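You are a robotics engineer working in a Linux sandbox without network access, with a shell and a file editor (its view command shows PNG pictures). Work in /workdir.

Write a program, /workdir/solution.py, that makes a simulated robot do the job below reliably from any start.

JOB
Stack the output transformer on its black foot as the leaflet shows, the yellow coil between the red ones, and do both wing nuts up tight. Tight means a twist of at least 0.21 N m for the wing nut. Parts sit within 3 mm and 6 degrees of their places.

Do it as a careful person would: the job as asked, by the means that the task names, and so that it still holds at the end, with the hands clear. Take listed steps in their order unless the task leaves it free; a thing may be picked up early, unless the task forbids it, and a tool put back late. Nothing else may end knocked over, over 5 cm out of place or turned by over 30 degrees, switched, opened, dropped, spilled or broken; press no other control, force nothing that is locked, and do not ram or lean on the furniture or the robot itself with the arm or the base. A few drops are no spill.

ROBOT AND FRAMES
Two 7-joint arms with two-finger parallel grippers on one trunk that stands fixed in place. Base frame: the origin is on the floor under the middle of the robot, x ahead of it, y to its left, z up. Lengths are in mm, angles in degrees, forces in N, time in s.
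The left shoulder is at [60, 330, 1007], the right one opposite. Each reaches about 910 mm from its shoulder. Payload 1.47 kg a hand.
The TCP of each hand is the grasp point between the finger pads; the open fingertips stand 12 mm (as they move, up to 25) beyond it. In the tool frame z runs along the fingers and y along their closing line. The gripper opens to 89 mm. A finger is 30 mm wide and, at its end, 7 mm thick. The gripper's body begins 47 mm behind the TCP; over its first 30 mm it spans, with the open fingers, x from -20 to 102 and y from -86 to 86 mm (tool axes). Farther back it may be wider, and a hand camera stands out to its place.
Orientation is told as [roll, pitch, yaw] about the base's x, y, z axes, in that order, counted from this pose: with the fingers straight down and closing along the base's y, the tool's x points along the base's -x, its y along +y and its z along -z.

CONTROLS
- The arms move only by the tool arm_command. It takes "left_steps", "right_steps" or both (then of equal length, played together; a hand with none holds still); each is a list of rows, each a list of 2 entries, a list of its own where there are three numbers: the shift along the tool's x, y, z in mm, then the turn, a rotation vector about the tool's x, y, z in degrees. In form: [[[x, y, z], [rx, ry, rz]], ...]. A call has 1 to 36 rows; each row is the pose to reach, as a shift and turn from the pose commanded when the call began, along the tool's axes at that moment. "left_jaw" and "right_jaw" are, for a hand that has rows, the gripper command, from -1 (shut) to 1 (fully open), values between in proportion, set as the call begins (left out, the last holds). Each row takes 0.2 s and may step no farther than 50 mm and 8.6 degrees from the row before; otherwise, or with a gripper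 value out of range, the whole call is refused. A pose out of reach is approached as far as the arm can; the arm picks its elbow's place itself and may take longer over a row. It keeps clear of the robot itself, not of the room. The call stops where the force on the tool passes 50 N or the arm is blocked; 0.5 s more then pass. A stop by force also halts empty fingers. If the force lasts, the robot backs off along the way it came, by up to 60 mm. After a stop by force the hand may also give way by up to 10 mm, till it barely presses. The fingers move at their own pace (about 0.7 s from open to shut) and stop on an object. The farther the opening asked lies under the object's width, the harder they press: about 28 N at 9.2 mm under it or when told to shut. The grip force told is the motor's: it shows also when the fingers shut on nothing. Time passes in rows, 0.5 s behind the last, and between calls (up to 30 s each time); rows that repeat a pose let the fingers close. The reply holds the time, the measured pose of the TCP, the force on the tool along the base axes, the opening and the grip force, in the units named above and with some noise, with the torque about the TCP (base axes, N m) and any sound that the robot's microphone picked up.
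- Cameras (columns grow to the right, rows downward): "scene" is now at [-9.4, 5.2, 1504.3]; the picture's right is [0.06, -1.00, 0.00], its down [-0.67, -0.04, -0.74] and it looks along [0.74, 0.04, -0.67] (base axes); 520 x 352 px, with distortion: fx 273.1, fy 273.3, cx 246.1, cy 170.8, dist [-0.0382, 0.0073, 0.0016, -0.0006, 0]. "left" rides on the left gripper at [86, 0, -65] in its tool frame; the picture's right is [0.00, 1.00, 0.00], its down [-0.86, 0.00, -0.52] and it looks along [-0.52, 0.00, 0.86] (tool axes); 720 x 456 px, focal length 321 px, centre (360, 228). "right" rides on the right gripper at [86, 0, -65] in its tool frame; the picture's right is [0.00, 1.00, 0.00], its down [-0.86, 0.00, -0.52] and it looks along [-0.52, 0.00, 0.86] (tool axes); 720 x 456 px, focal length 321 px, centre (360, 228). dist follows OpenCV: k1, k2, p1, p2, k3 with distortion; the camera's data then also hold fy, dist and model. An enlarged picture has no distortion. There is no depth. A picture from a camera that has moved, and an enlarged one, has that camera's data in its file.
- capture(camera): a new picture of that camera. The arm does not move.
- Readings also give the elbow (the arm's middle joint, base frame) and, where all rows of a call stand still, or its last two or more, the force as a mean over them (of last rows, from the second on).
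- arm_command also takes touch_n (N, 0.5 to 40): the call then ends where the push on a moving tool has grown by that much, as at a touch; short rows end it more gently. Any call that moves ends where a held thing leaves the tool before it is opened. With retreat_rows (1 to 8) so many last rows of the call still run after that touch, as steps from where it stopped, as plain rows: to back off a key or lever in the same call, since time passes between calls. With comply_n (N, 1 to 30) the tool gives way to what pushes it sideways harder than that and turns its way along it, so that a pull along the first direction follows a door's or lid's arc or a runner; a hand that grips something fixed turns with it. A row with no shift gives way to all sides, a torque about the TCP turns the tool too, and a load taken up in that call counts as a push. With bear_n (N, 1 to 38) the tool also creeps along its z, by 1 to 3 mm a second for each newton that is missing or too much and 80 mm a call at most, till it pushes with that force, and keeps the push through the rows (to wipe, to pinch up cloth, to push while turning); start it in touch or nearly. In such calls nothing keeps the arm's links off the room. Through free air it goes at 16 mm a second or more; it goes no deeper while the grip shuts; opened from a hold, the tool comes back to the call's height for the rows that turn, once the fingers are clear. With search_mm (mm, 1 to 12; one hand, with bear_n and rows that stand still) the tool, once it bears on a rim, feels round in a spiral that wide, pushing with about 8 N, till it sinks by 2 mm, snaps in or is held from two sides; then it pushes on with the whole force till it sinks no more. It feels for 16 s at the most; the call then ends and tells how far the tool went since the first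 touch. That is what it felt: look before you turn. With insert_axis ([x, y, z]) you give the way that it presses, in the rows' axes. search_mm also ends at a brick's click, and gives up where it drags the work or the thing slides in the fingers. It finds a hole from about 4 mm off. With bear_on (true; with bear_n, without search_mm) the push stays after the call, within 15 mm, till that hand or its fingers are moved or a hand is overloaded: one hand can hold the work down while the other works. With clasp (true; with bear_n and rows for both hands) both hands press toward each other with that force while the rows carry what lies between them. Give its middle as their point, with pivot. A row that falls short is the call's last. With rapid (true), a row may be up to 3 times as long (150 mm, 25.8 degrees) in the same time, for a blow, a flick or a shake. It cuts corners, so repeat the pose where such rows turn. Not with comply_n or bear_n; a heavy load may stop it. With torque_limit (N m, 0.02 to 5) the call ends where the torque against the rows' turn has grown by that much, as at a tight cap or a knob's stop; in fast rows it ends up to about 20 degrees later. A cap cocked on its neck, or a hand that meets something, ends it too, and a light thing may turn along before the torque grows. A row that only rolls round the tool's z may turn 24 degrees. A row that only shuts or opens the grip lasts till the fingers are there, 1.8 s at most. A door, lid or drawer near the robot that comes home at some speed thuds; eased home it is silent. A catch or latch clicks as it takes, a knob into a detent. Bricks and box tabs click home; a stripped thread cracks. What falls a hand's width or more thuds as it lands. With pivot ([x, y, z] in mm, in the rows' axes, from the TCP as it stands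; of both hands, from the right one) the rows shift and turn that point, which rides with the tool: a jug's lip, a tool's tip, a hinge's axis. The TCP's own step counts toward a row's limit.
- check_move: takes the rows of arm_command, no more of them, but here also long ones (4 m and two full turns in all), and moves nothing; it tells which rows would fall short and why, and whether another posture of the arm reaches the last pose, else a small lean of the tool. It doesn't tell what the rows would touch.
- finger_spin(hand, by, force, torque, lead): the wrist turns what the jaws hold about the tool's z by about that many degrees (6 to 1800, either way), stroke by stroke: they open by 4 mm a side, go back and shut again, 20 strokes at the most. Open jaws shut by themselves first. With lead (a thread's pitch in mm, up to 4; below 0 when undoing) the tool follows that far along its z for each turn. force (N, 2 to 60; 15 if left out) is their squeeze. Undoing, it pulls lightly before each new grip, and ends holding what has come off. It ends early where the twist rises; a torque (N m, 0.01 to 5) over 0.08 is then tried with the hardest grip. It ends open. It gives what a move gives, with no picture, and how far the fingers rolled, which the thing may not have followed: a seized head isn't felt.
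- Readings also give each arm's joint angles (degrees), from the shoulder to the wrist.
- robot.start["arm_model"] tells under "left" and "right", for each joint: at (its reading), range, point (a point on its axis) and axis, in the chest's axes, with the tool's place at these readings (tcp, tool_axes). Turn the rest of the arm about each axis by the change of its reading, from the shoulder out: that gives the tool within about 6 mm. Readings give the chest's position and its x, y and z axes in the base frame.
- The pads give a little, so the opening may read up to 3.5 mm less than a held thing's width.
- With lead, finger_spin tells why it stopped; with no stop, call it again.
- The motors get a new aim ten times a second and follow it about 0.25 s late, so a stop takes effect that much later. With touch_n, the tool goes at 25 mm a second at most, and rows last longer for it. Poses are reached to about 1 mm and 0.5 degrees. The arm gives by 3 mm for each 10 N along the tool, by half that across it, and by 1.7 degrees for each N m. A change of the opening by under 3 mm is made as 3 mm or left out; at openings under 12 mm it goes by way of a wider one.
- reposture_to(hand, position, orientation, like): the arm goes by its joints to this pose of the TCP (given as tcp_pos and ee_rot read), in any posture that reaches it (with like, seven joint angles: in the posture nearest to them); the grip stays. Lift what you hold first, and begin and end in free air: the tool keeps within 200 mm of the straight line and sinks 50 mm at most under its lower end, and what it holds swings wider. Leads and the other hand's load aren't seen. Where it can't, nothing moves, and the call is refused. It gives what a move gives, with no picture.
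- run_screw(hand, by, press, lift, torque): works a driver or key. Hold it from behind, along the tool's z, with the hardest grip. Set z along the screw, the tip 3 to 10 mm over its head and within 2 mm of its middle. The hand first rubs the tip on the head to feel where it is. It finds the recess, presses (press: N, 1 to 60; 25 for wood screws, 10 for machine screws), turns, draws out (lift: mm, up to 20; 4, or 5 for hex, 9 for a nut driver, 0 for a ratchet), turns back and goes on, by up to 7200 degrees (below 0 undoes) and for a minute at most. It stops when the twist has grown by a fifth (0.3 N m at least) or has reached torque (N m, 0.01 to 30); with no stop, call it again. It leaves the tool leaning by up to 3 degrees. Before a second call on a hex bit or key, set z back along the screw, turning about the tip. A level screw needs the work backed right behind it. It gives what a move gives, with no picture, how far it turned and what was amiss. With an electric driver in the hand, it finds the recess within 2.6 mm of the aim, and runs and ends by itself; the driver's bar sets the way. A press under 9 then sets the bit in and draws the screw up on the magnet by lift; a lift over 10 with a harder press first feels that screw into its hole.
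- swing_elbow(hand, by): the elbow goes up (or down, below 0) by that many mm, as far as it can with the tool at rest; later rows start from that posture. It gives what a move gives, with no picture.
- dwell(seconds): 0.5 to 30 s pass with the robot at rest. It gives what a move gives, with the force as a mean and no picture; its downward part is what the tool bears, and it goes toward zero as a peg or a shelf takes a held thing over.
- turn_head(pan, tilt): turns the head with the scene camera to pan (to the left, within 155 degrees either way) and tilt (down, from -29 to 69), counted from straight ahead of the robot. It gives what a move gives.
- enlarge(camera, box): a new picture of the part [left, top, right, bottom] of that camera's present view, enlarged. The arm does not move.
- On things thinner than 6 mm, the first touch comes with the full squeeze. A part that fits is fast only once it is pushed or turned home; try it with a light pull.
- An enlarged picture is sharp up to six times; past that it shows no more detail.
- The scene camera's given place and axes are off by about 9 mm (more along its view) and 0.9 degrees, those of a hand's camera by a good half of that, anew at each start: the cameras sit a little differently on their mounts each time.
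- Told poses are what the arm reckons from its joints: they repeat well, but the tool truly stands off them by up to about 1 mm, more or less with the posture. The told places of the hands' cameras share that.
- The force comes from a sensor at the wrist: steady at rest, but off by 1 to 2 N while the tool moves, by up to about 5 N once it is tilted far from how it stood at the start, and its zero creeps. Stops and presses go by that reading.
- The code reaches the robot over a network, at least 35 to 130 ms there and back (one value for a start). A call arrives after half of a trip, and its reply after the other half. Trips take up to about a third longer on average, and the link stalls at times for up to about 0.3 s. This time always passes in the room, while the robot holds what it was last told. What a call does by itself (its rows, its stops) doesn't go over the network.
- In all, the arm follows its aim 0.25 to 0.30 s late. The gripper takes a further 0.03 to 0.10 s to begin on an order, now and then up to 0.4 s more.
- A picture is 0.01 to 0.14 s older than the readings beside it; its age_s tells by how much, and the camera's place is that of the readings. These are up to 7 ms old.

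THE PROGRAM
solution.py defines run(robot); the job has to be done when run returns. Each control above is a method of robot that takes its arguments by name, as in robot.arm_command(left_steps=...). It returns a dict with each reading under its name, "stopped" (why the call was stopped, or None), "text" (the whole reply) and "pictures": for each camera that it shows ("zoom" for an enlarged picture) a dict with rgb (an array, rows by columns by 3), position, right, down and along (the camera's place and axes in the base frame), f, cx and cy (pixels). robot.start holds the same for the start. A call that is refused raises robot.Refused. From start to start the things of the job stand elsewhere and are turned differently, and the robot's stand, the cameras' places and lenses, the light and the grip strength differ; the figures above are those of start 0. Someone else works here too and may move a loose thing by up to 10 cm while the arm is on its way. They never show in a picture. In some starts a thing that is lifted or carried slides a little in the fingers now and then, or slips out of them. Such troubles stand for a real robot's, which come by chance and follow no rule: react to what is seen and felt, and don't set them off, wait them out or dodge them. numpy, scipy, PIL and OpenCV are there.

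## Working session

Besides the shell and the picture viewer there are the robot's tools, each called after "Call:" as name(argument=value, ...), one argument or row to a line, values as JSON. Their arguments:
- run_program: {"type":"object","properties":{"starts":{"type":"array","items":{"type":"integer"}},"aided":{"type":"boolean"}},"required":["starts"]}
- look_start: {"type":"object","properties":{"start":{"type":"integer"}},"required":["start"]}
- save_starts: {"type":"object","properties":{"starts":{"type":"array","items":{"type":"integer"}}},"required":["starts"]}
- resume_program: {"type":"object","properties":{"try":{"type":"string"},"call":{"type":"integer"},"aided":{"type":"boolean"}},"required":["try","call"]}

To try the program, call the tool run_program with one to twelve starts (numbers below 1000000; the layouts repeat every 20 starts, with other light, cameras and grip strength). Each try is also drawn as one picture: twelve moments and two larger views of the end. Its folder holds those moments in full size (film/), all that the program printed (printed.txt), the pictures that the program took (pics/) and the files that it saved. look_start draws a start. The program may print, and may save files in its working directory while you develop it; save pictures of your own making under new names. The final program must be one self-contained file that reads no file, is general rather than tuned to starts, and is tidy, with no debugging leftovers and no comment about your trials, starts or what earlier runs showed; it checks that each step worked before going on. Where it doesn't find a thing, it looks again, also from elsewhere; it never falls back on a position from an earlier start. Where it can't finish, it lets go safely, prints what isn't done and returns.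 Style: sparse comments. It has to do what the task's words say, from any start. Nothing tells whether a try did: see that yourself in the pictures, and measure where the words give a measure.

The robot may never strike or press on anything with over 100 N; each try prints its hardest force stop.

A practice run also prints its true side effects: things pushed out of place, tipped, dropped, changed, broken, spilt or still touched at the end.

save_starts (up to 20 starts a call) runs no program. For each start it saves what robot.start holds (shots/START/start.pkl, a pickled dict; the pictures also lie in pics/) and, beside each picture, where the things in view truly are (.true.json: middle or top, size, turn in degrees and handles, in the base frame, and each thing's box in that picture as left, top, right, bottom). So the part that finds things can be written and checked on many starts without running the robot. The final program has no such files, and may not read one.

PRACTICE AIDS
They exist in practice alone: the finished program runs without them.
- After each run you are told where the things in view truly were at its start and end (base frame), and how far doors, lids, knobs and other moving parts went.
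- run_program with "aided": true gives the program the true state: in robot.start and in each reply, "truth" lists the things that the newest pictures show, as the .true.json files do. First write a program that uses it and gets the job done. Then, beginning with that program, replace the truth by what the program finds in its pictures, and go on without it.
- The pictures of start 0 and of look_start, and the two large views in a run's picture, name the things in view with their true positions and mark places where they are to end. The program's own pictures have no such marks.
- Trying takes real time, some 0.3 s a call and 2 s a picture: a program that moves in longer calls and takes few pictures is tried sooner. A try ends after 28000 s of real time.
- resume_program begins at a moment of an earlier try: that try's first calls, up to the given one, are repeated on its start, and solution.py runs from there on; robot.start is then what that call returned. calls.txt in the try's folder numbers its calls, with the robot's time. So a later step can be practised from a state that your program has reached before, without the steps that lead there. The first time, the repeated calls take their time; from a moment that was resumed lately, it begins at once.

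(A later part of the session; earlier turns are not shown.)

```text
l go -> [665.3 169.3 865.4] [  0.   -0.3 -90.3] err [ 0.3 -0.7  0.4] [-0.3  0.  -0.3] F [ 0.  -0.2  0. ] T [ 0.03 -0.01  0.  ] w 88.8 0.1 q [ 25  37 -14  84  10  61  99] 
l go -> [665.1 170.  864.2] [-0.1 -0.2 90.3] err [ 0.1  0.  -0.8] [ 0.2 -0.1  0.3] F [-0.2 -0.1  0.1] T [ 0.02 -0.03  0.  ] w 88.8 0.1 q [  1  37  18  84 -13  61 -68] 
l go -> [664.3 170.7 876. ] [-0.3 20.3 89.7] err [-0.7  0.7  1. ] [-0.3  -0.28 -0.2 ] F [ 0.4 -0.1 -0.1] T [ 0.02  0.05 -0.02] w 88.8 0.0 q [-13  36  28  90   5  54 -84] 
l go -> [560.  279.6 980. ] [ 0.   0.1 90.1] err [ 0.  -0.4  0. ] [-0.1 -0.   0.1] F [-0.3 -0.1 -0.3] T [ 0.01 -0.04  0.  ] w 88.8 0.0 q [-18   6  24 108  -3  66 -82] 
[ 142.9  333.1 1292.9]
r go -> [690.4 -48.9 896. ] [ -0.3   0.2 180. ] err [0.4 1.1 1. ] [ 0.3 -0.2  0. ] F [ 0.  -0.2 -0.1] T [ 0.03 -0.01  0.  ] w 88.8 0.2 q [22 52  4 52 -4 76 25] 
r go -> [689.9 -50.  895. ] [ 0.1  0.  89.7] err [-0.1  0.   0. ] [ 0.   0.1 -0.3] F [-0.1 -0.3  0.1] T [ 0.03 -0.02  0.  ] w 88.8 0.0 q [ 29  52 -10  52   8  77 111] 
r go -> [690.2 -49.9 894.9] [ -0.1   0.1 -90. ] err [ 0.2  0.1 -0.1] [0.1 0.1 0. ] F [ 0.1  0.1 -0.4] T [-0.02  0.02  0.  ] w 88.8 0.1 q [ 15  53  18  52 -15  77 -60] 
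r go -> [687.4 -51.2 900.6] [ -0.1 -11.4 -89.6] err [-2.6 -1.2 -4.4] [8.6  0.13 0.37] F [-0.2 -0.1 -0.1] T [ 0.01 -0.03  0.02] w 88.8 0.1 q [ 27  64   2  28 -12  93 -62] 
[]

start 115: the program ran to its end; ended at 44 s after 31 calls; force stops 0; side effects: none; picture: runs/008_start115/film.png
truly, at the start (base frame, mm): three-legged iron core middle [756.0, 170.0, 782.0], turned -90.0 degrees; red coil middle [706.0, 305.0, 763.0], turned -90.0 degrees; yellow coil middle [788.0, 305.0, 763.0], turned -90.0 degrees; red coil middle [624.0, 305.0, 763.0], turned -90.0 degrees; iron bar middle [656.0, 170.0, 771.0], turned -90.0 degrees; steel clamp channel middle [711.0, -260.0, 768.0], turned -90.0 degrees; terminal strip middle [781.0, -260.0, 770.0], turned -90.0 degrees; white collar middle [641.0, -230.0, 764.0], turned -90.0 degrees; white collar middle [641.0, -290.0, 764.0], turned -90.0 degrees; wing nut middle [771.0, -410.0, 766.0], turned 10.0 degrees; teal t-shirt middle [684.0, 491.0, 789.0], its own corners (two of the hem, then the upper outer ends) [[692.0, 398.0, 748.0], [665.0, 502.0, 747.0], [813.0, 411.0, 757.0], [624.0, 422.0, 746.0]], the middle of its top edge [716.0, 602.0, 750.0], 12% lying open
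truly, at the end (base frame, mm): three-legged iron core middle [756.0, 170.0, 782.0], turned -90.0 degrees; red coil middle [706.0, 305.0, 763.0], turned -90.0 degrees; yellow coil middle [788.0, 305.0, 763.0], turned -90.0 degrees; red coil middle [624.0, 305.0, 763.0], turned -90.0 degrees; iron bar middle [656.0, 170.0, 771.0], turned -90.0 degrees; steel clamp channel middle [711.0, -260.0, 768.0], turned -90.0 degrees; terminal strip middle [781.0, -260.0, 770.0], turned -90.0 degrees; white collar middle [641.0, -230.0, 764.0], turned -90.0 degrees; white collar middle [641.0, -290.0, 764.0], turned -90.0 degrees; wing nut middle [691.0, -410.0, 766.0], turned -20.0 degrees; wing nut middle [771.0, -410.0, 766.0], turned 10.0 degrees; transformer foot middle [696.0, -50.0, 808.0], turned -90.0 degrees; transformer board middle [686.0, -50.0, 758.0], turned -90.0 degrees; teal t-shirt middle [684.0, 491.0, 789.0], its own corners (two of the hem, then the upper outer ends) [[692.0, 398.0, 748.0], [665.0, 502.0, 747.0], [813.0, 411.0, 757.0], [624.0, 422.0, 746.0]], the middle of its top edge [716.0, 602.0, 750.0], 12% lying open; leaflet middle [1062.0, 2.0, 878.0], turned -83.0 degrees
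l go -> [ 520.   250.1 1054.3] [0.2 0.  0. ] err [0.  0.1 0. ] [0.1 0.  0. ] F [ 0.3 -0.6  0.3] T [0.09 0.04 0.  ] w 88.8 0.0 q [-95 -51  70 102  47  97 154] 
r go -> [ 520.7 -250.8 1042.3] [ 0.1  0.2 -0.1] err [ 0.7 -0.8  0.1] [ 0.   0.1 -0.1] F [ 0.  -0.3 -0.3] T [0.03 0.   0.  ] w 88.8 0.0 q [-79 -18  78 106  18  78 176] 
l post [18. 22. -0. 92. -8. 47. 22.] 0.00 -> [689.7 150.1 984.3] [ -0.2  20.  179.9] err [-0.3  0.1 -0.7] [ 0.19 -0.   -0.03] F [-0.4  0.1  0.3] T [-0.02 -0.04  0.  ] w 88.8 0.0 q [17 22  0 92 -9 48 22] 
[ 211.1  282.8 1258.9]
r post [ 8. 17. -0. 98. -4. 44. 10.] 0.00 -> [ 690.1 -249.5  984.6] [ -0.2  19.8 179.9] err [ 0.1  0.5 -0.4] [ 0.19  0.2  -0.03] F [-0.1 -0.1 -0.1] T [-0.01 -0.02  0.  ] w 88.8 0.1 q [ 7 18  1 98 -4 45 10] 
[ 197.  -311.8 1269.8]
l go -> [664.  169.6 864.8] [   0.     0.1 -179.9] err [-1.  -0.4 -0.2] [ 0.  -0.1  0.1] F [ 0.1 -0.2  0. ] T [0.03 0.02 0.  ] w 88.8 0.0 q [13 36  3 84 -2 60 16] 
l go -> [665.5 170.8 864.5] [ -0.2  -0.1 -90.2] err [ 0.5  0.8 -0.5] [-0.1  0.2 -0.2] F [ 0.  -0.4  0.3] T [ 0.06 -0.01  0.  ] w 88.8 0.0 q [ 25  37 -14  84   9  61  99] 
l go -> [664.1 169.6 865.1] [-0.2  0.2 90.2] err [-0.9 -0.4  0.1] [-0.2 -0.2  0.2] F [ 0.2 -0.4  0.4] T [0.06 0.02 0.  ] w 88.8 0.1 q [  1  37  19  84 -13  61 -68] 
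l go -> [665.6 170.4 874.9] [ 0.1 19.8 89.8] err [ 0.6  0.4 -0.1] [ 0.2   0.09 -0.23] F [ 0.3  0.  -0.5] T [-0.04  0.03 -0.01] w 88.8 0.1 q [-13  36  28  89   4  55 -83] 
l go -> [559.8 279.7 980. ] [ 0.   0.1 90.1] err [-0.2 -0.3  0. ] [-0.1 -0.   0.1] F [ 0.6 -0.3  0.2] T [0.03 0.07 0.  ] w 88.8 0.2 q [-18   6  25 108  -3  66 -82] 
[ 142.   333.1 1293.1]
r go -> [689.4 -50.3 893.9] [   0.4    0.2 -179.9] err [-0.6 -0.3 -1.1] [-0.4 -0.2  0.1] F [ 0.1 -0.1 -0.3] T [0.02 0.01 0.  ] w 88.8 0.1 q [22 52  5 53 -4 76 26] 
r go -> [690.3 -50.3 895. ] [ 0.1  0.  90.1] err [ 0.3 -0.3  0. ] [-0.   0.1  0.1] F [ 0.2  0.  -0.1] T [0.   0.02 0.01] w 88.8 0.0 q [ 29  52 -10  52   8  77 111] 
r go -> [689.9 -50.1 896.7] [  0.1   0.3 -89.8] err [-0.1 -0.1  1.7] [ 0.3 -0.1  0.2] F [ 0.2 -0.2 -0.3] T [0.04 0.02 0.  ] w 88.8 0.1 q [ 15  52  19  52 -15  77 -60] 
r go -> [689.9 -50.8 900.6] [ -0.1 -10.3 -89.8] err [-0.1 -0.8 -4.4] [9.7  0.11 0.17] F [ 0.1  0.3 -0.2] T [-0.03  0.01  0.01] w 88.8 0.2 q [ 25  67  12  24 -20  95 -61] 
[]

start 116: the program ran to its end; ended at 42 s after 31 calls; force stops 0; side effects: none; picture: runs/008_start116/film.png
truly, at the start (base frame, mm): three-legged iron core middle [756.0, 170.0, 782.0], turned -90.0 degrees; red coil middle [706.0, 305.0, 763.0], turned -90.0 degrees; yellow coil middle [788.0, 305.0, 763.0], turned -90.0 degrees; red coil middle [624.0, 305.0, 763.0], turned -90.0 degrees; iron bar middle [656.0, 170.0, 771.0], turned -90.0 degrees; steel clamp channel middle [711.0, -260.0, 768.0], turned -90.0 degrees; terminal strip middle [781.0, -260.0, 770.0], turned -90.0 degrees; white collar middle [641.0, -230.0, 764.0], turned -90.0 degrees; white collar middle [641.0, -290.0, 764.0], turned -90.0 degrees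; wing nut middle [691.0, -410.0, 766.0], turned -20.0 degrees; wing nut middle [771.0, -410.0, 766.0], turned 10.0 degrees; folded teal t-shirt middle [707.0, -633.0, 774.0], turned -89.0 degrees; folded teal t-shirt middle [713.0, -628.0, 754.0], turned -91.0 degrees
truly, at the end (base frame, mm): three-legged iron core middle [756.0, 170.0, 782.0], turned -90.0 degrees; red coil middle [706.0, 305.0, 763.0], turned -90.0 degrees; yellow coil middle [788.0, 305.0, 763.0], turned -90.0 degrees; red coil middle [624.0, 305.0, 763.0], turned -90.0 degrees; iron bar middle [656.0, 170.0, 771.0], turned -90.0 degrees; steel clamp channel middle [711.0, -260.0, 768.0], turned -90.0 degrees; terminal strip middle [781.0, -260.0, 770.0], turned -90.0 degrees; white collar middle [641.0, -230.0, 764.0], turned -90.0 degrees; white collar middle [641.0, -290.0, 764.0], turned -90.0 degrees; wing nut middle [691.0, -410.0, 766.0], turned -20.0 degrees; wing nut middle [771.0, -410.0, 766.0], turned 10.0 degrees; transformer foot middle [696.0, -50.0, 808.0], turned -90.0 degrees; transformer board middle [686.0, -50.0, 758.0], turned -90.0 degrees; teal t-shirt middle [684.0, 491.0, 789.0], its own corners (two of the hem, then the upper outer ends) [[692.0, 398.0, 748.0], [665.0, 502.0, 747.0], [813.0, 411.0, 757.0], [624.0, 422.0, 746.0]], the middle of its top edge [716.0, 602.0, 750.0], 12% lying open; leaflet middle [1050.0, -78.0, 878.0], turned -87.0 degrees
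l go -> [ 520.1  250.3 1040.5] [ 0.   0.  -0.1] err [0.1 0.3 0.2] [0.  0.1 0. ] F [0.  0.1 0.1] T [-0.01  0.    0.  ] w 88.7 0.0 q [  22   -2  -12  108    0   75 -170] 
r go -> [ 520.5 -250.  1020.3] [ 0.   0.1 -0.1] err [0.5 0.  0.3] [ 0.   0.1 -0.1] F [0.3 0.  0. ] T [0.   0.05 0.01] w 88.7 0.0 q [-79 -18  80 110  18  75 175] 
l post [18. 22. -0. 92. -8. 47. 22.] 0.00 -> [690.2 150.2 985. ] [ -0.1  20.1 180. ] err [0.2 0.2 0. ] [ 0.09 -0.1   0.03] F [ 0.4  0.  -0.2] T [0.   0.05 0.  ] w 88.7 0.0 q [19 22 -2 92 -7 47 21] 
[ 210.   279.1 1259. ]
r post [ 8. 17. -0. 98. -4. 44. 10.] 0.00 -> [ 690.4 -249.9  984.7] [  -0.2   19.8 -180. ] err [ 0.4  0.1 -0.3] [0.19 0.2  0.07] F [-0.1  0.   0.1] T [ 0.02 -0.02  0.01] w 88.7 0.0 q [ 8 18  0 98 -4 45 10] 
[ 198.  -310.9 1270. ]
l go -> [665.  170.  864.6] [   0.1   -0.2 -180. ] err [ 0.   0.  -0.4] [-0.1  0.2  0. ] F [ 0.2 -0.1  0.1] T [0.01 0.04 0.  ] w 88.7 0.2 q [15 36  0 84  0 61 15] 
l go -> [664.7 169.6 865.7] [  0.1  -0.1 -90. ] err [-0.3 -0.4  0.7] [-0.1 -0.1  0. ] F [-0.1 -0.1  0.1] T [ 0.01 -0.02  0.  ] w 88.7 0.0 q [ 27  37 -16  84  11  61  99] 
l go -> [664.4 169.7 864.9] [ 0.2 -0.1 89.9] err [-0.6 -0.3 -0.1] [ 0.1  0.2 -0.1] F [ 0.1 -0.2  0.1] T [ 0.03  0.02 -0.01] w 88.7 0.0 q [  2  37  17  84 -11  61 -69] 
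l go -> [665.4 170.3 874.6] [-0.2 20.1 89.8] err [ 0.4  0.3 -0.4] [-0.1  -0.19 -0.13] F [ 0.1 -0.1  0.1] T [ 0.03  0.02 -0.01] w 88.7 0.1 q [-12  36  26  90   6  54 -84] 
l go -> [559.2 279.9 980.3] [ 0.1  0.2 90.4] err [-0.8 -0.1  0.3] [-0.2  0.1  0.4] F [ 0.2  0.  -0.1] T [ 0.    0.03 -0.01] w 88.7 0.0 q [-16   6  22 108  -2  66 -82] 
[ 142.1  332.  1292.9]
r go -> [690.  -50.4 895.1] [  0.    0.3 179.9] err [ 0.  -0.4  0.1] [-0.  -0.3 -0.1] F [0.2 0.1 0.3] T [-0.01  0.02 -0.01] w 88.7 0.0 q [22 51  4 53 -4 76 26] 
r go -> [690.2 -50.3 894.3] [ 0.1  0.1 90.1] err [ 0.2 -0.3 -0.7] [-0.1  0.1  0.1] F [0.1 0.  0. ] T [ 0.01  0.01 -0.01] w 88.7 0.1 q [ 29  52 -10  52   8  77 110] 
r go -> [689.9 -50.5 895.5] [  0.1   0.1 -89.9] err [-0.1 -0.5  0.5] [ 0.1 -0.1  0.1] F [ 0.  -0.1  0.1] T [0.01 0.02 0.01] w 88.7 0.2 q [ 15  52  18  52 -15  77 -60] 
r go -> [688.8 -51.4 900.6] [  0.  -11.1 -89.9] err [-1.2 -1.4 -4.4] [8.9  0.01 0.1 ] F [-0.2  0.4  0.6] T [-0.02 -0.03  0.01] w 88.7 0.1 q [ 26  66   6  25 -15  94 -62] 
[]

start 118: the program ran to its end; ended at 46 s after 31 calls; force stops 0; side effects: none; picture: runs/008_start118/film.png
truly, at the start (base frame, mm): three-legged iron core middle [756.0, 170.0, 782.0], turned -90.0 degrees; red coil middle [706.0, 305.0, 763.0], turned -90.0 degrees; yellow coil middle [788.0, 305.0, 763.0], turned -90.0 degrees; red coil middle [624.0, 305.0, 763.0], turned -90.0 degrees; iron bar middle [656.0, 170.0, 771.0], turned -90.0 degrees; steel clamp channel middle [711.0, -260.0, 768.0], turned -90.0 degrees; terminal strip middle [781.0, -260.0, 770.0], turned -90.0 degrees; white collar middle [641.0, -230.0, 764.0], turned -90.0 degrees; white collar middle [641.0, -290.0, 764.0], turned -90.0 degrees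; wing nut middle [771.0, -410.0, 766.0], turned 10.0 degrees; teal t-shirt middle [684.0, 491.0, 789.0], its own corners (two of the hem, then the upper outer ends) [[692.0, 398.0, 748.0], [665.0, 502.0, 747.0], [813.0, 411.0, 757.0], [624.0, 422.0, 746.0]], the middle of its top edge [716.0, 602.0, 750.0], 12% lying open
truly, at the end (base frame, mm): three-legged iron core middle [756.0, 170.0, 782.0], turned -90.0 degrees; red coil middle [706.0, 305.0, 763.0], turned -90.0 degrees; yellow coil middle [788.0, 305.0, 763.0], turned -90.0 degrees; red coil middle [624.0, 305.0, 763.0], turned -90.0 degrees; iron bar middle [656.0, 170.0, 771.0], turned -90.0 degrees; steel clamp channel middle [711.0, -260.0, 768.0], turned -90.0 degrees; terminal strip middle [781.0, -260.0, 770.0], turned -90.0 degrees; white collar middle [641.0, -230.0, 764.0], turned -90.0 degrees; white collar middle [641.0, -290.0, 764.0], turned -90.0 degrees; wing nut middle [691.0, -410.0, 766.0], turned -20.0 degrees; wing nut middle [771.0, -410.0, 766.0], turned 10.0 degrees; transformer foot middle [696.0, -50.0, 808.0], turned -90.0 degrees; transformer board middle [686.0, -50.0, 758.0], turned -90.0 degrees; teal t-shirt middle [684.0, 491.0, 789.0], its own corners (two of the hem, then the upper outer ends) [[692.0, 398.0, 748.0], [665.0, 502.0, 747.0], [813.0, 411.0, 757.0], [624.0, 422.0, 746.0]], the middle of its top edge [716.0, 602.0, 750.0], 12% lying open; leaflet middle [1051.0, -84.0, 878.0], turned -103.0 degrees
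l go -> [ 520.5  249.9 1022.6] [0.1 0.1 0.1] err [ 0.5 -0.1 -0.4] [0.1 0.1 0.1] F [0.1 0.2 0.1] T [-0.03  0.   -0.02] w 88.8 0.1 q [-87 -36  78 108  36  83 162] 
r go -> [ 519.8 -251.4 1053.6] [ 0.1 -0.1 -0.1] err [-0.2 -1.4  0. ] [ 0.1 -0.   0. ] F [0.1 0.2 0.2] T [-0.02  0.01 -0.01] w 88.8 0.1 q [-78 -19  77 105  18  80 175] 
l post [18. 22. -0. 92. -8. 47. 22.] 0.00 -> [689.8 150.  985. ] [   0.1   20.2 -179.9] err [-0.2  0.   0. ] [-0.09 -0.2   0.07] F [-0.2  0.  -0.4] T [ 0.01 -0.05  0.  ] w 88.8 0.1 q [18 22  0 92 -8 47 22] 
[ 210.  282. 1260.]
r post [ 8. 17. -0. 98. -4. 44. 10.] 0.00 -> [ 689.6 -249.9  985. ] [  0.2  20.  179.9] err [-0.4  0.1  0. ] [-0.19  0.   -0.17] F [-0.8  0.4  1.1] T [-0.06 -0.05 -0.03] w 88.8 0.0 q [ 8 17  0 98 -4 44 11] 
[ 195.9 -311.1 1271.1]
l go -> [664.2 169.8 865.4] [  -0.2   -0.2 -180. ] err [-0.8 -0.2  0.4] [ 0.2  0.2 -0. ] F [ 0.   0.2 -0.2] T [-0.03 -0.01 -0.01] w 88.8 0.1 q [13 36  2 84 -2 61 16] 
l go -> [665.8 170.8 864.7] [ -0.1   0.  -90.1] err [ 0.8  0.8 -0.3] [ 0.   0.1 -0.1] F [0.1 0.2 0. ] T [-0.04  0.   -0.01] w 88.8 0.0 q [ 25  37 -14  83  10  61  99] 
l go -> [665.1 170.3 864.7] [-0.2 -0.1 90.2] err [ 0.1  0.3 -0.3] [ 0.1 -0.2  0.2] F [ 0.   0.1 -0.1] T [-0.02  0.01 -0.02] w 88.8 0.1 q [  1  37  18  84 -12  61 -68] 
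l go -> [664.6 169.8 875.1] [ 0.2 20.  90.2] err [-0.4 -0.2  0.1] [-0.    0.19  0.13] F [-0.4  0.2  0.2] T [-0.02 -0.07  0.03] w 88.8 0.0 q [-13  36  28  90   5  54 -83] 
l go -> [560.6 280.9 980. ] [-0.3  0.3 90.1] err [0.6 0.9 0. ] [-0.3 -0.3  0.1] F [-0.2  0.   0. ] T [-0.01 -0.04  0.  ] w 88.8 0.0 q [-18   6  24 108  -2  66 -83] 
[ 141.  333. 1293.]
r go -> [689.4 -49.4 896.7] [  -0.1    0.3 -179.6] err [-0.6  0.6  1.7] [ 0.1 -0.3  0.4] F [ 0.2 -0.1  0.4] T [0.03 0.03 0.  ] w 88.8 0.0 q [22 51  4 53 -4 76 25] 
r go -> [690.2 -50.1 894.2] [ 0.3 -0.1 89.7] err [ 0.2 -0.1 -0.8] [ 0.1  0.3 -0.3] F [ 0.  -0.1  0.1] T [0.01 0.   0.  ] w 88.8 0.0 q [ 29  52 -10  51   9  77 111] 
r go -> [690.7 -50.2 895.3] [  0.1   0.2 -90. ] err [ 0.7 -0.2  0.3] [ 0.2 -0.1 -0. ] F [-0.1 -0.1  0.4] T [ 0.01 -0.02  0.  ] w 88.8 0.1 q [ 15  53  18  52 -15  77 -60] 
r go -> [689.7 -50.3 900.1] [ -0.1 -10.3 -90. ] err [-0.3 -0.3 -4.9] [ 9.7   0.1  -0.03] F [-0.4 -0.1  0.5] T [ 0.03 -0.05  0.02] w 88.8 0.1 q [ 25  66  11  24 -19  95 -61] 
[]

start 119: the program ran to its end; ended at 47 s after 31 calls; force stops 0; side effects: none; picture: runs/008_start119/film.png
truly, at the start (base frame, mm): three-legged iron core middle [756.0, 170.0, 782.0], turned -90.0 degrees; red coil middle [706.0, 305.0, 763.0], turned -90.0 degrees; yellow coil middle [788.0, 305.0, 763.0], turned -90.0 degrees; red coil middle [624.0, 305.0, 763.0], turned -90.0 degrees; iron bar middle [656.0, 170.0, 771.0], turned -90.0 degrees; steel clamp channel middle [711.0, -260.0, 768.0], turned -90.0 degrees; terminal strip middle [781.0, -260.0, 770.0], turned -90.0 degrees; white collar middle [641.0, -230.0, 764.0], turned -90.0 degrees; white collar middle [641.0, -290.0, 764.0], turned -90.0 degrees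; wing nut middle [691.0, -410.0, 766.0], turned -20.0 degrees; wing nut middle [771.0, -410.0, 766.0], turned 10.0 degrees
truly, at the end (base frame, mm): three-legged iron core middle [756.0, 170.0, 782.0], turned -90.0 degrees; red coil middle [706.0, 305.0, 763.0], turned -90.0 degrees; yellow coil middle [788.0, 305.0, 763.0], turned -90.0 degrees; red coil middle [624.0, 305.0, 763.0], turned -90.0 degrees; iron bar middle [656.0, 170.0, 771.0], turned -90.0 degrees; steel clamp channel middle [711.0, -260.0, 768.0], turned -90.0 degrees; terminal strip middle [781.0, -260.0, 770.0], turned -90.0 degrees; white collar middle [641.0, -230.0, 764.0], turned -90.0 degrees; white collar middle [641.0, -290.0, 764.0], turned -90.0 degrees; wing nut middle [691.0, -410.0, 766.0], turned -20.0 degrees; wing nut middle [771.0, -410.0, 766.0], turned 10.0 degrees; transformer foot middle [696.0, -50.0, 808.0], turned -90.0 degrees; transformer board middle [686.0, -50.0, 758.0], turned -90.0 degrees; teal t-shirt middle [684.0, 491.0, 789.0], its own corners (two of the hem, then the upper outer ends) [[692.0, 398.0, 748.0], [665.0, 502.0, 747.0], [813.0, 411.0, 757.0], [624.0, 422.0, 746.0]], the middle of its top edge [716.0, 602.0, 750.0], 12% lying open; leaflet middle [1062.0, 86.0, 878.0], turned -94.0 degrees
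l go -> [ 520.3  251.  1100.3] [0.  0.3 0.2] err [0.3 1.  0.3] [0.2 0.2 0.2] F [0.1 0.4 0.4] T [-0.03  0.    0.  ] w 88.8 0.1 q [-99 -49  69  93  46 104 155] 
r go -> [ 520.6 -251.4 1093.1] [ 0.   0.  -0.1] err [ 0.6 -1.4 -0.4] [ 0.   0.  -0.1] F [0.1 0.4 0.3] T [-0.06  0.01  0.  ] w 88.8 0.0 q [-81 -18  78  98  18  86 175] 
l post [18. 22. -0. 92. -8. 47. 22.] 0.00 -> [690.  150.2 984.2] [  0.   20.  179.9] err [ 0.   0.2 -0.8] [ 0.  -0.  -0.1] F [-0.1  0.5 -0.1] T [-0.07  0.01 -0.02] w 88.8 0.1 q [17 22  0 92 -8 47 22] 
[ 211.1  282.9 1258.9]
r post [ 8. 17. -0. 98. -4. 44. 10.] 0.00 -> [ 690.1 -250.1  985.2] [ -0.1  19.8 179.9] err [ 0.1 -0.1  0.2] [ 0.09  0.2  -0.07] F [ 0.4 -0.2 -0.1] T [0.03 0.05 0.01] w 88.8 0.0 q [ 7 18  1 98 -4 45 10] 
[ 197.1 -311.9 1271. ]
l go -> [664.3 170.1 864.6] [  0.    0.  179.9] err [-0.7  0.1 -0.4] [ 0.   0.  -0.1] F [0.2 0.2 0.4] T [-0.03  0.02 -0.01] w 88.8 0.0 q [13 36  2 84 -2 60 16] 
l go -> [665.2 169.6 865.3] [  0.1   0.  -89.6] err [ 0.2 -0.4  0.3] [ 0.  -0.1  0.4] F [0.4 0.  0.1] T [0.   0.06 0.  ] w 88.8 0.0 q [ 25  36 -14  84   9  61 100] 
l go -> [664.6 170.6 865.4] [ 0.3  0.1 89.9] err [-0.4  0.6  0.4] [-0.1  0.3 -0.1] F [0.5 1.  0.5] T [-0.15  0.08  0.  ] w 88.8 0.1 q [  1  37  19  83 -13  62 -68] 
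l go -> [664.8 170.  875.2] [-0.3 19.8 90.3] err [-0.2  0.   0.2] [ 0.2  -0.28  0.4 ] F [0.  0.1 0. ] T [-0.01  0.    0.01] w 88.8 0.0 q [-13  36  28  90   4  54 -82] 
l go -> [560.6 280.4 979.6] [ 0.3  0.3 90. ] err [ 0.6  0.4 -0.4] [-0.3  0.3 -0. ] F [ 0.2  0.2 -0.1] T [-0.04  0.04  0.  ] w 88.8 0.1 q [-18   7  24 108  -3  67 -82] 
[ 144.2  334.1 1293.2]
r go -> [689.6 -50.2 894.2] [  0.1   0.4 179.8] err [-0.4 -0.2 -0.8] [-0.1 -0.4 -0.2] F [ 0.2 -0.1  0. ] T [ 0.01  0.02 -0.01] w 88.8 0.1 q [22 51  5 54 -4 75 26] 
r go -> [690.2 -49.9 895.3] [ 0.  -0.2 90.2] err [0.2 0.1 0.3] [0.2 0.  0.2] F [0.  0.3 0. ] T [-0.05 -0.01  0.  ] w 88.8 0.0 q [ 29  52 -10  52   8  77 110] 
r go -> [690.1 -50.6 895.5] [ -0.2  -0.2 -90.4] err [ 0.1 -0.6  0.5] [-0.2  0.2 -0.4] F [ 0.1 -0.1  0. ] T [ 0.01  0.01 -0.01] w 88.8 0.0 q [ 15  53  18  51 -15  78 -60] 
r go -> [688.5 -50.6 900.2] [ -0.1 -11.1 -90. ] err [-1.5 -0.6 -4.8] [ 8.9   0.1  -0.03] F [ 0.   0.3 -0.2] T [-0.05  0.    0.  ] w 88.8 0.1 q [ 26  66   8  25 -17  94 -61] 
[]
```

```bash
cd /workdir && ls -la && cat base.py
```

```text
total 67432
drwxr-xr-x  6 agent agent     4096 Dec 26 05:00 .
drwxr-xr-x 22 root  root      4096 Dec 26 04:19 ..
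-rw-r--r--  1 agent agent     5818 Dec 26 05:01 ba.pkl
-rw-r--r--  1 agent agent     4511 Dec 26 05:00 ba.py
-rw-r--r--  1 agent agent     4518 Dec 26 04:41 base.py
-rw-r--r--  1 agent agent      729 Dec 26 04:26 dump.py
-rw-r--r--  1 agent agent     1663 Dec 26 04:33 kin.py
-rw-r--r--  1 agent agent     3026 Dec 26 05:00 models.py
-rw-r--r--  1 agent agent      670 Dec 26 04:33 mont.py
-rw-r--r--  1 agent agent 68951845 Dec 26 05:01 ov.pkl
drwxr-xr-x  2 agent agent     4096 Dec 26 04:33 pics
-rw-r--r--  1 agent agent      489 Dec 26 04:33 rect.py
drwxr-xr-x 20 agent agent     4096 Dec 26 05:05 runs
drwxr-xr-x 22 agent agent     4096 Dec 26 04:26 shots
-rw-r--r--  1 agent agent     5780 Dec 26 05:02 solution.py
drwxr-xr-x  3 agent agent     4096 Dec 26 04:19 start0
-rw-r--r--  1 agent agent     1442 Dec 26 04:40 t.py
-rw-r--r--  1 agent agent     1201 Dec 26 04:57 t2.py
-rw-r--r--  1 agent agent     6242 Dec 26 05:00 vis.py
import numpy as np, cv2, pickle
from scipy.spatial.transform import Rotation as Rot
np.set_printoptions(precision=2,suppress=True,linewidth=200)
R0 = np.diag([-1.0, 1.0, -1.0])
def rot_of(rpy): return Rot.from_euler('xyz', rpy, degrees=True).as_matrix() @ R0
def rpy_of(R): return Rot.from_matrix(R @ R0).as_euler('xyz', degrees=True)
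def rv(v): return Rot.from_rotvec(v,degrees=True).as_matrix()
def logr(R): return Rot.from_matrix(R).as_rotvec(degrees=True)
def proj(pic, P):
    d = np.array(P,float)-pic['position']
    z = d@pic['along']
    return np.stack([pic['cx']+pic['f']*(d@pic['right'])/z, pic['cy']+pic['f']*(d@pic['down'])/z],-1), z
class Kin:
    def __init__(s,st,side):
        m=st['arm_model'][side]; s.sg = 1 if side=='right' else -1
        s.C=np.array(st['chest axes']).T; s.c=np.array(st['chest position'])
        s.at=np.array(m['at']); s.rng=np.array(m['range']); s.pt=np.array(m['point']); s.ax=np.array(m['axis']); s.ax/=np.linalg.norm(s.ax,axis=1)[:,None]
        s.tcp=np.array(m['tcp']); s.R=Rot.from_matrix(np.array(m['tool_axes']).T).as_matrix()
        s.sh=s.C@s.pt[0]+s.c
    def fk(s,q):
        R=s.C.copy(); t=s.c.copy(); P=[];A=[]
        Rs=Rot.from_rotvec(s.ax*np.radians(q-s.at)[:,None]).as_matrix()
        for i in range(7):
            P.append(R@s.pt[i]+t); A.append(R@s.ax[i])
            t=t+R@(s.pt[i]-Rs[i]@s.pt[i]); R=R@Rs[i]
        return R@s.tcp+t,R@s.R,np.array(P),np.array(A)
    def margin(s,p,R):
        w=p-246.8*R[:,2]-s.sh; a=w@R[:,2]
        return 648.8-np.hypot(a,np.sqrt(w@w-a*a)-76)
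    def ik(s,p,R,q=None):
        if q is None:
            az=np.degrees(np.arctan2(*(p-246.8*R[:,2]-s.sh)[1::-1])); yaw=np.degrees(np.arctan2(-R[0,1],R[1,1]))
            q=np.array([s.sg*az,30,0,80,0,70,s.sg*((az-yaw)%360-180)])
        q=np.array(q,float)
        for it in range(100):
            t,Rt,P,A=s.fk(q)
            e=np.r_[p-t,200*np.radians(logr(R@Rt.T))]
            if np.linalg.norm(e)<.05: break
            J=np.vstack([np.cross(A,t-P).T,200*A.T]); J[:,2]*=.2
            dq=np.degrees(J.T@np.linalg.solve(J@J.T+25*np.eye(6),e)); dq[2]*=.2
            q=np.clip(q+dq/max(1,abs(dq).max()/10),s.rng[:,0],s.rng[:,1])
        return q,np.linalg.norm(e)
class Arm:
    def __init__(s, robot, side):
        s.robot, s.side = robot, side
        s.last = robot.start
        s.kin=Kin(robot.start,side) if 'arm_model' in robot.start else None
    def rd(s, k): return np.array(s.last[s.side+'_'+k])
    @property
    def p(s): return s.rd('tcp_pos')
    @property
    def R(s): return rot_of(s.rd('ee_rot'))
    def show(s,what,p=None,R=None):
        print(s.side[0], what, '->', s.p, s.rd('ee_rot'), '' if p is None else f'err {s.p-p} {logr(s.R@R.T)}','F',s.rd('contact_force'),'T',s.rd('ft_torque'),'w',s.rd('gripper_width'),s.rd('finger_force'), 'q',s.rd('joint angles').round().astype(int), s.last['stopped'] or '')
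    def go(s, p, R=None, jaw=None, step=40, hold=1, quiet=False, **kw):
        p = np.array(p, float); R = s.R if R is None else R
        d = s.R.T @ (p - s.p); r = logr(s.R.T @ R)
        n = int(max(1, np.ceil(np.linalg.norm(d)/step), np.ceil(np.linalg.norm(r)/8)))
        rows = [[list(d*i/n), list(r*i/n)] for i in list(range(1, n+1))+[n]*hold]
        a = {s.side+'_steps': rows}
        if jaw is not None: a[s.side+'_jaw'] = float(jaw)
        s.last = s.robot.arm_command(**a, **kw)
        if not quiet: s.show('go',p,R)
        return s.last
    def jaw(s,w,n=5):
        s.last=s.robot.arm_command(**{s.side+'_steps':[[[0,0,0],[0,0,0]]]*n, s.side+'_jaw':float(np.clip(w/44.5-1,-1,1))})
        s.show('jaw %g'%w)
    def post(s,p,R):
        p=np.array(p,float); q,e=s.kin.ik(p,R)
        s.last=s.robot.reposture_to(hand=s.side,position=list(p),orientation=list(rpy_of(R)),like=list(q))
        s.show(f'post {q.round()} {e:.2f}',p,R)
    def shot(s,P=None,half=None):
        if P is None: pic = s.robot.capture(camera=s.side)['pictures'][s.side]
        else:
            R=s.R; c=dict(position=s.p+R@[86,0,-65],right=R[:,1],down=R@[-.856,0,-.517],along=R@[-.517,0,.856],f=321,cx=360,cy=228)
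            (u,v),z = proj(c,P); w = min(max(half*321/z,60),360); h = w*456/720
            if not(0<u<720 and 0<v<456): return None
            u=np.clip(u,w,720-w); v=np.clip(v,h,456-h)
            pic=s.robot.enlarge(camera=s.side, box=[int(u-w),int(v-h),int(u+w),int(v+h)])['pictures']['zoom']
        pic=dict(pic); pic['p']=s.p; pic['R']=s.R; pic['w']=s.rd('gripper_width'); pic['side']=s.side
        return pic
```

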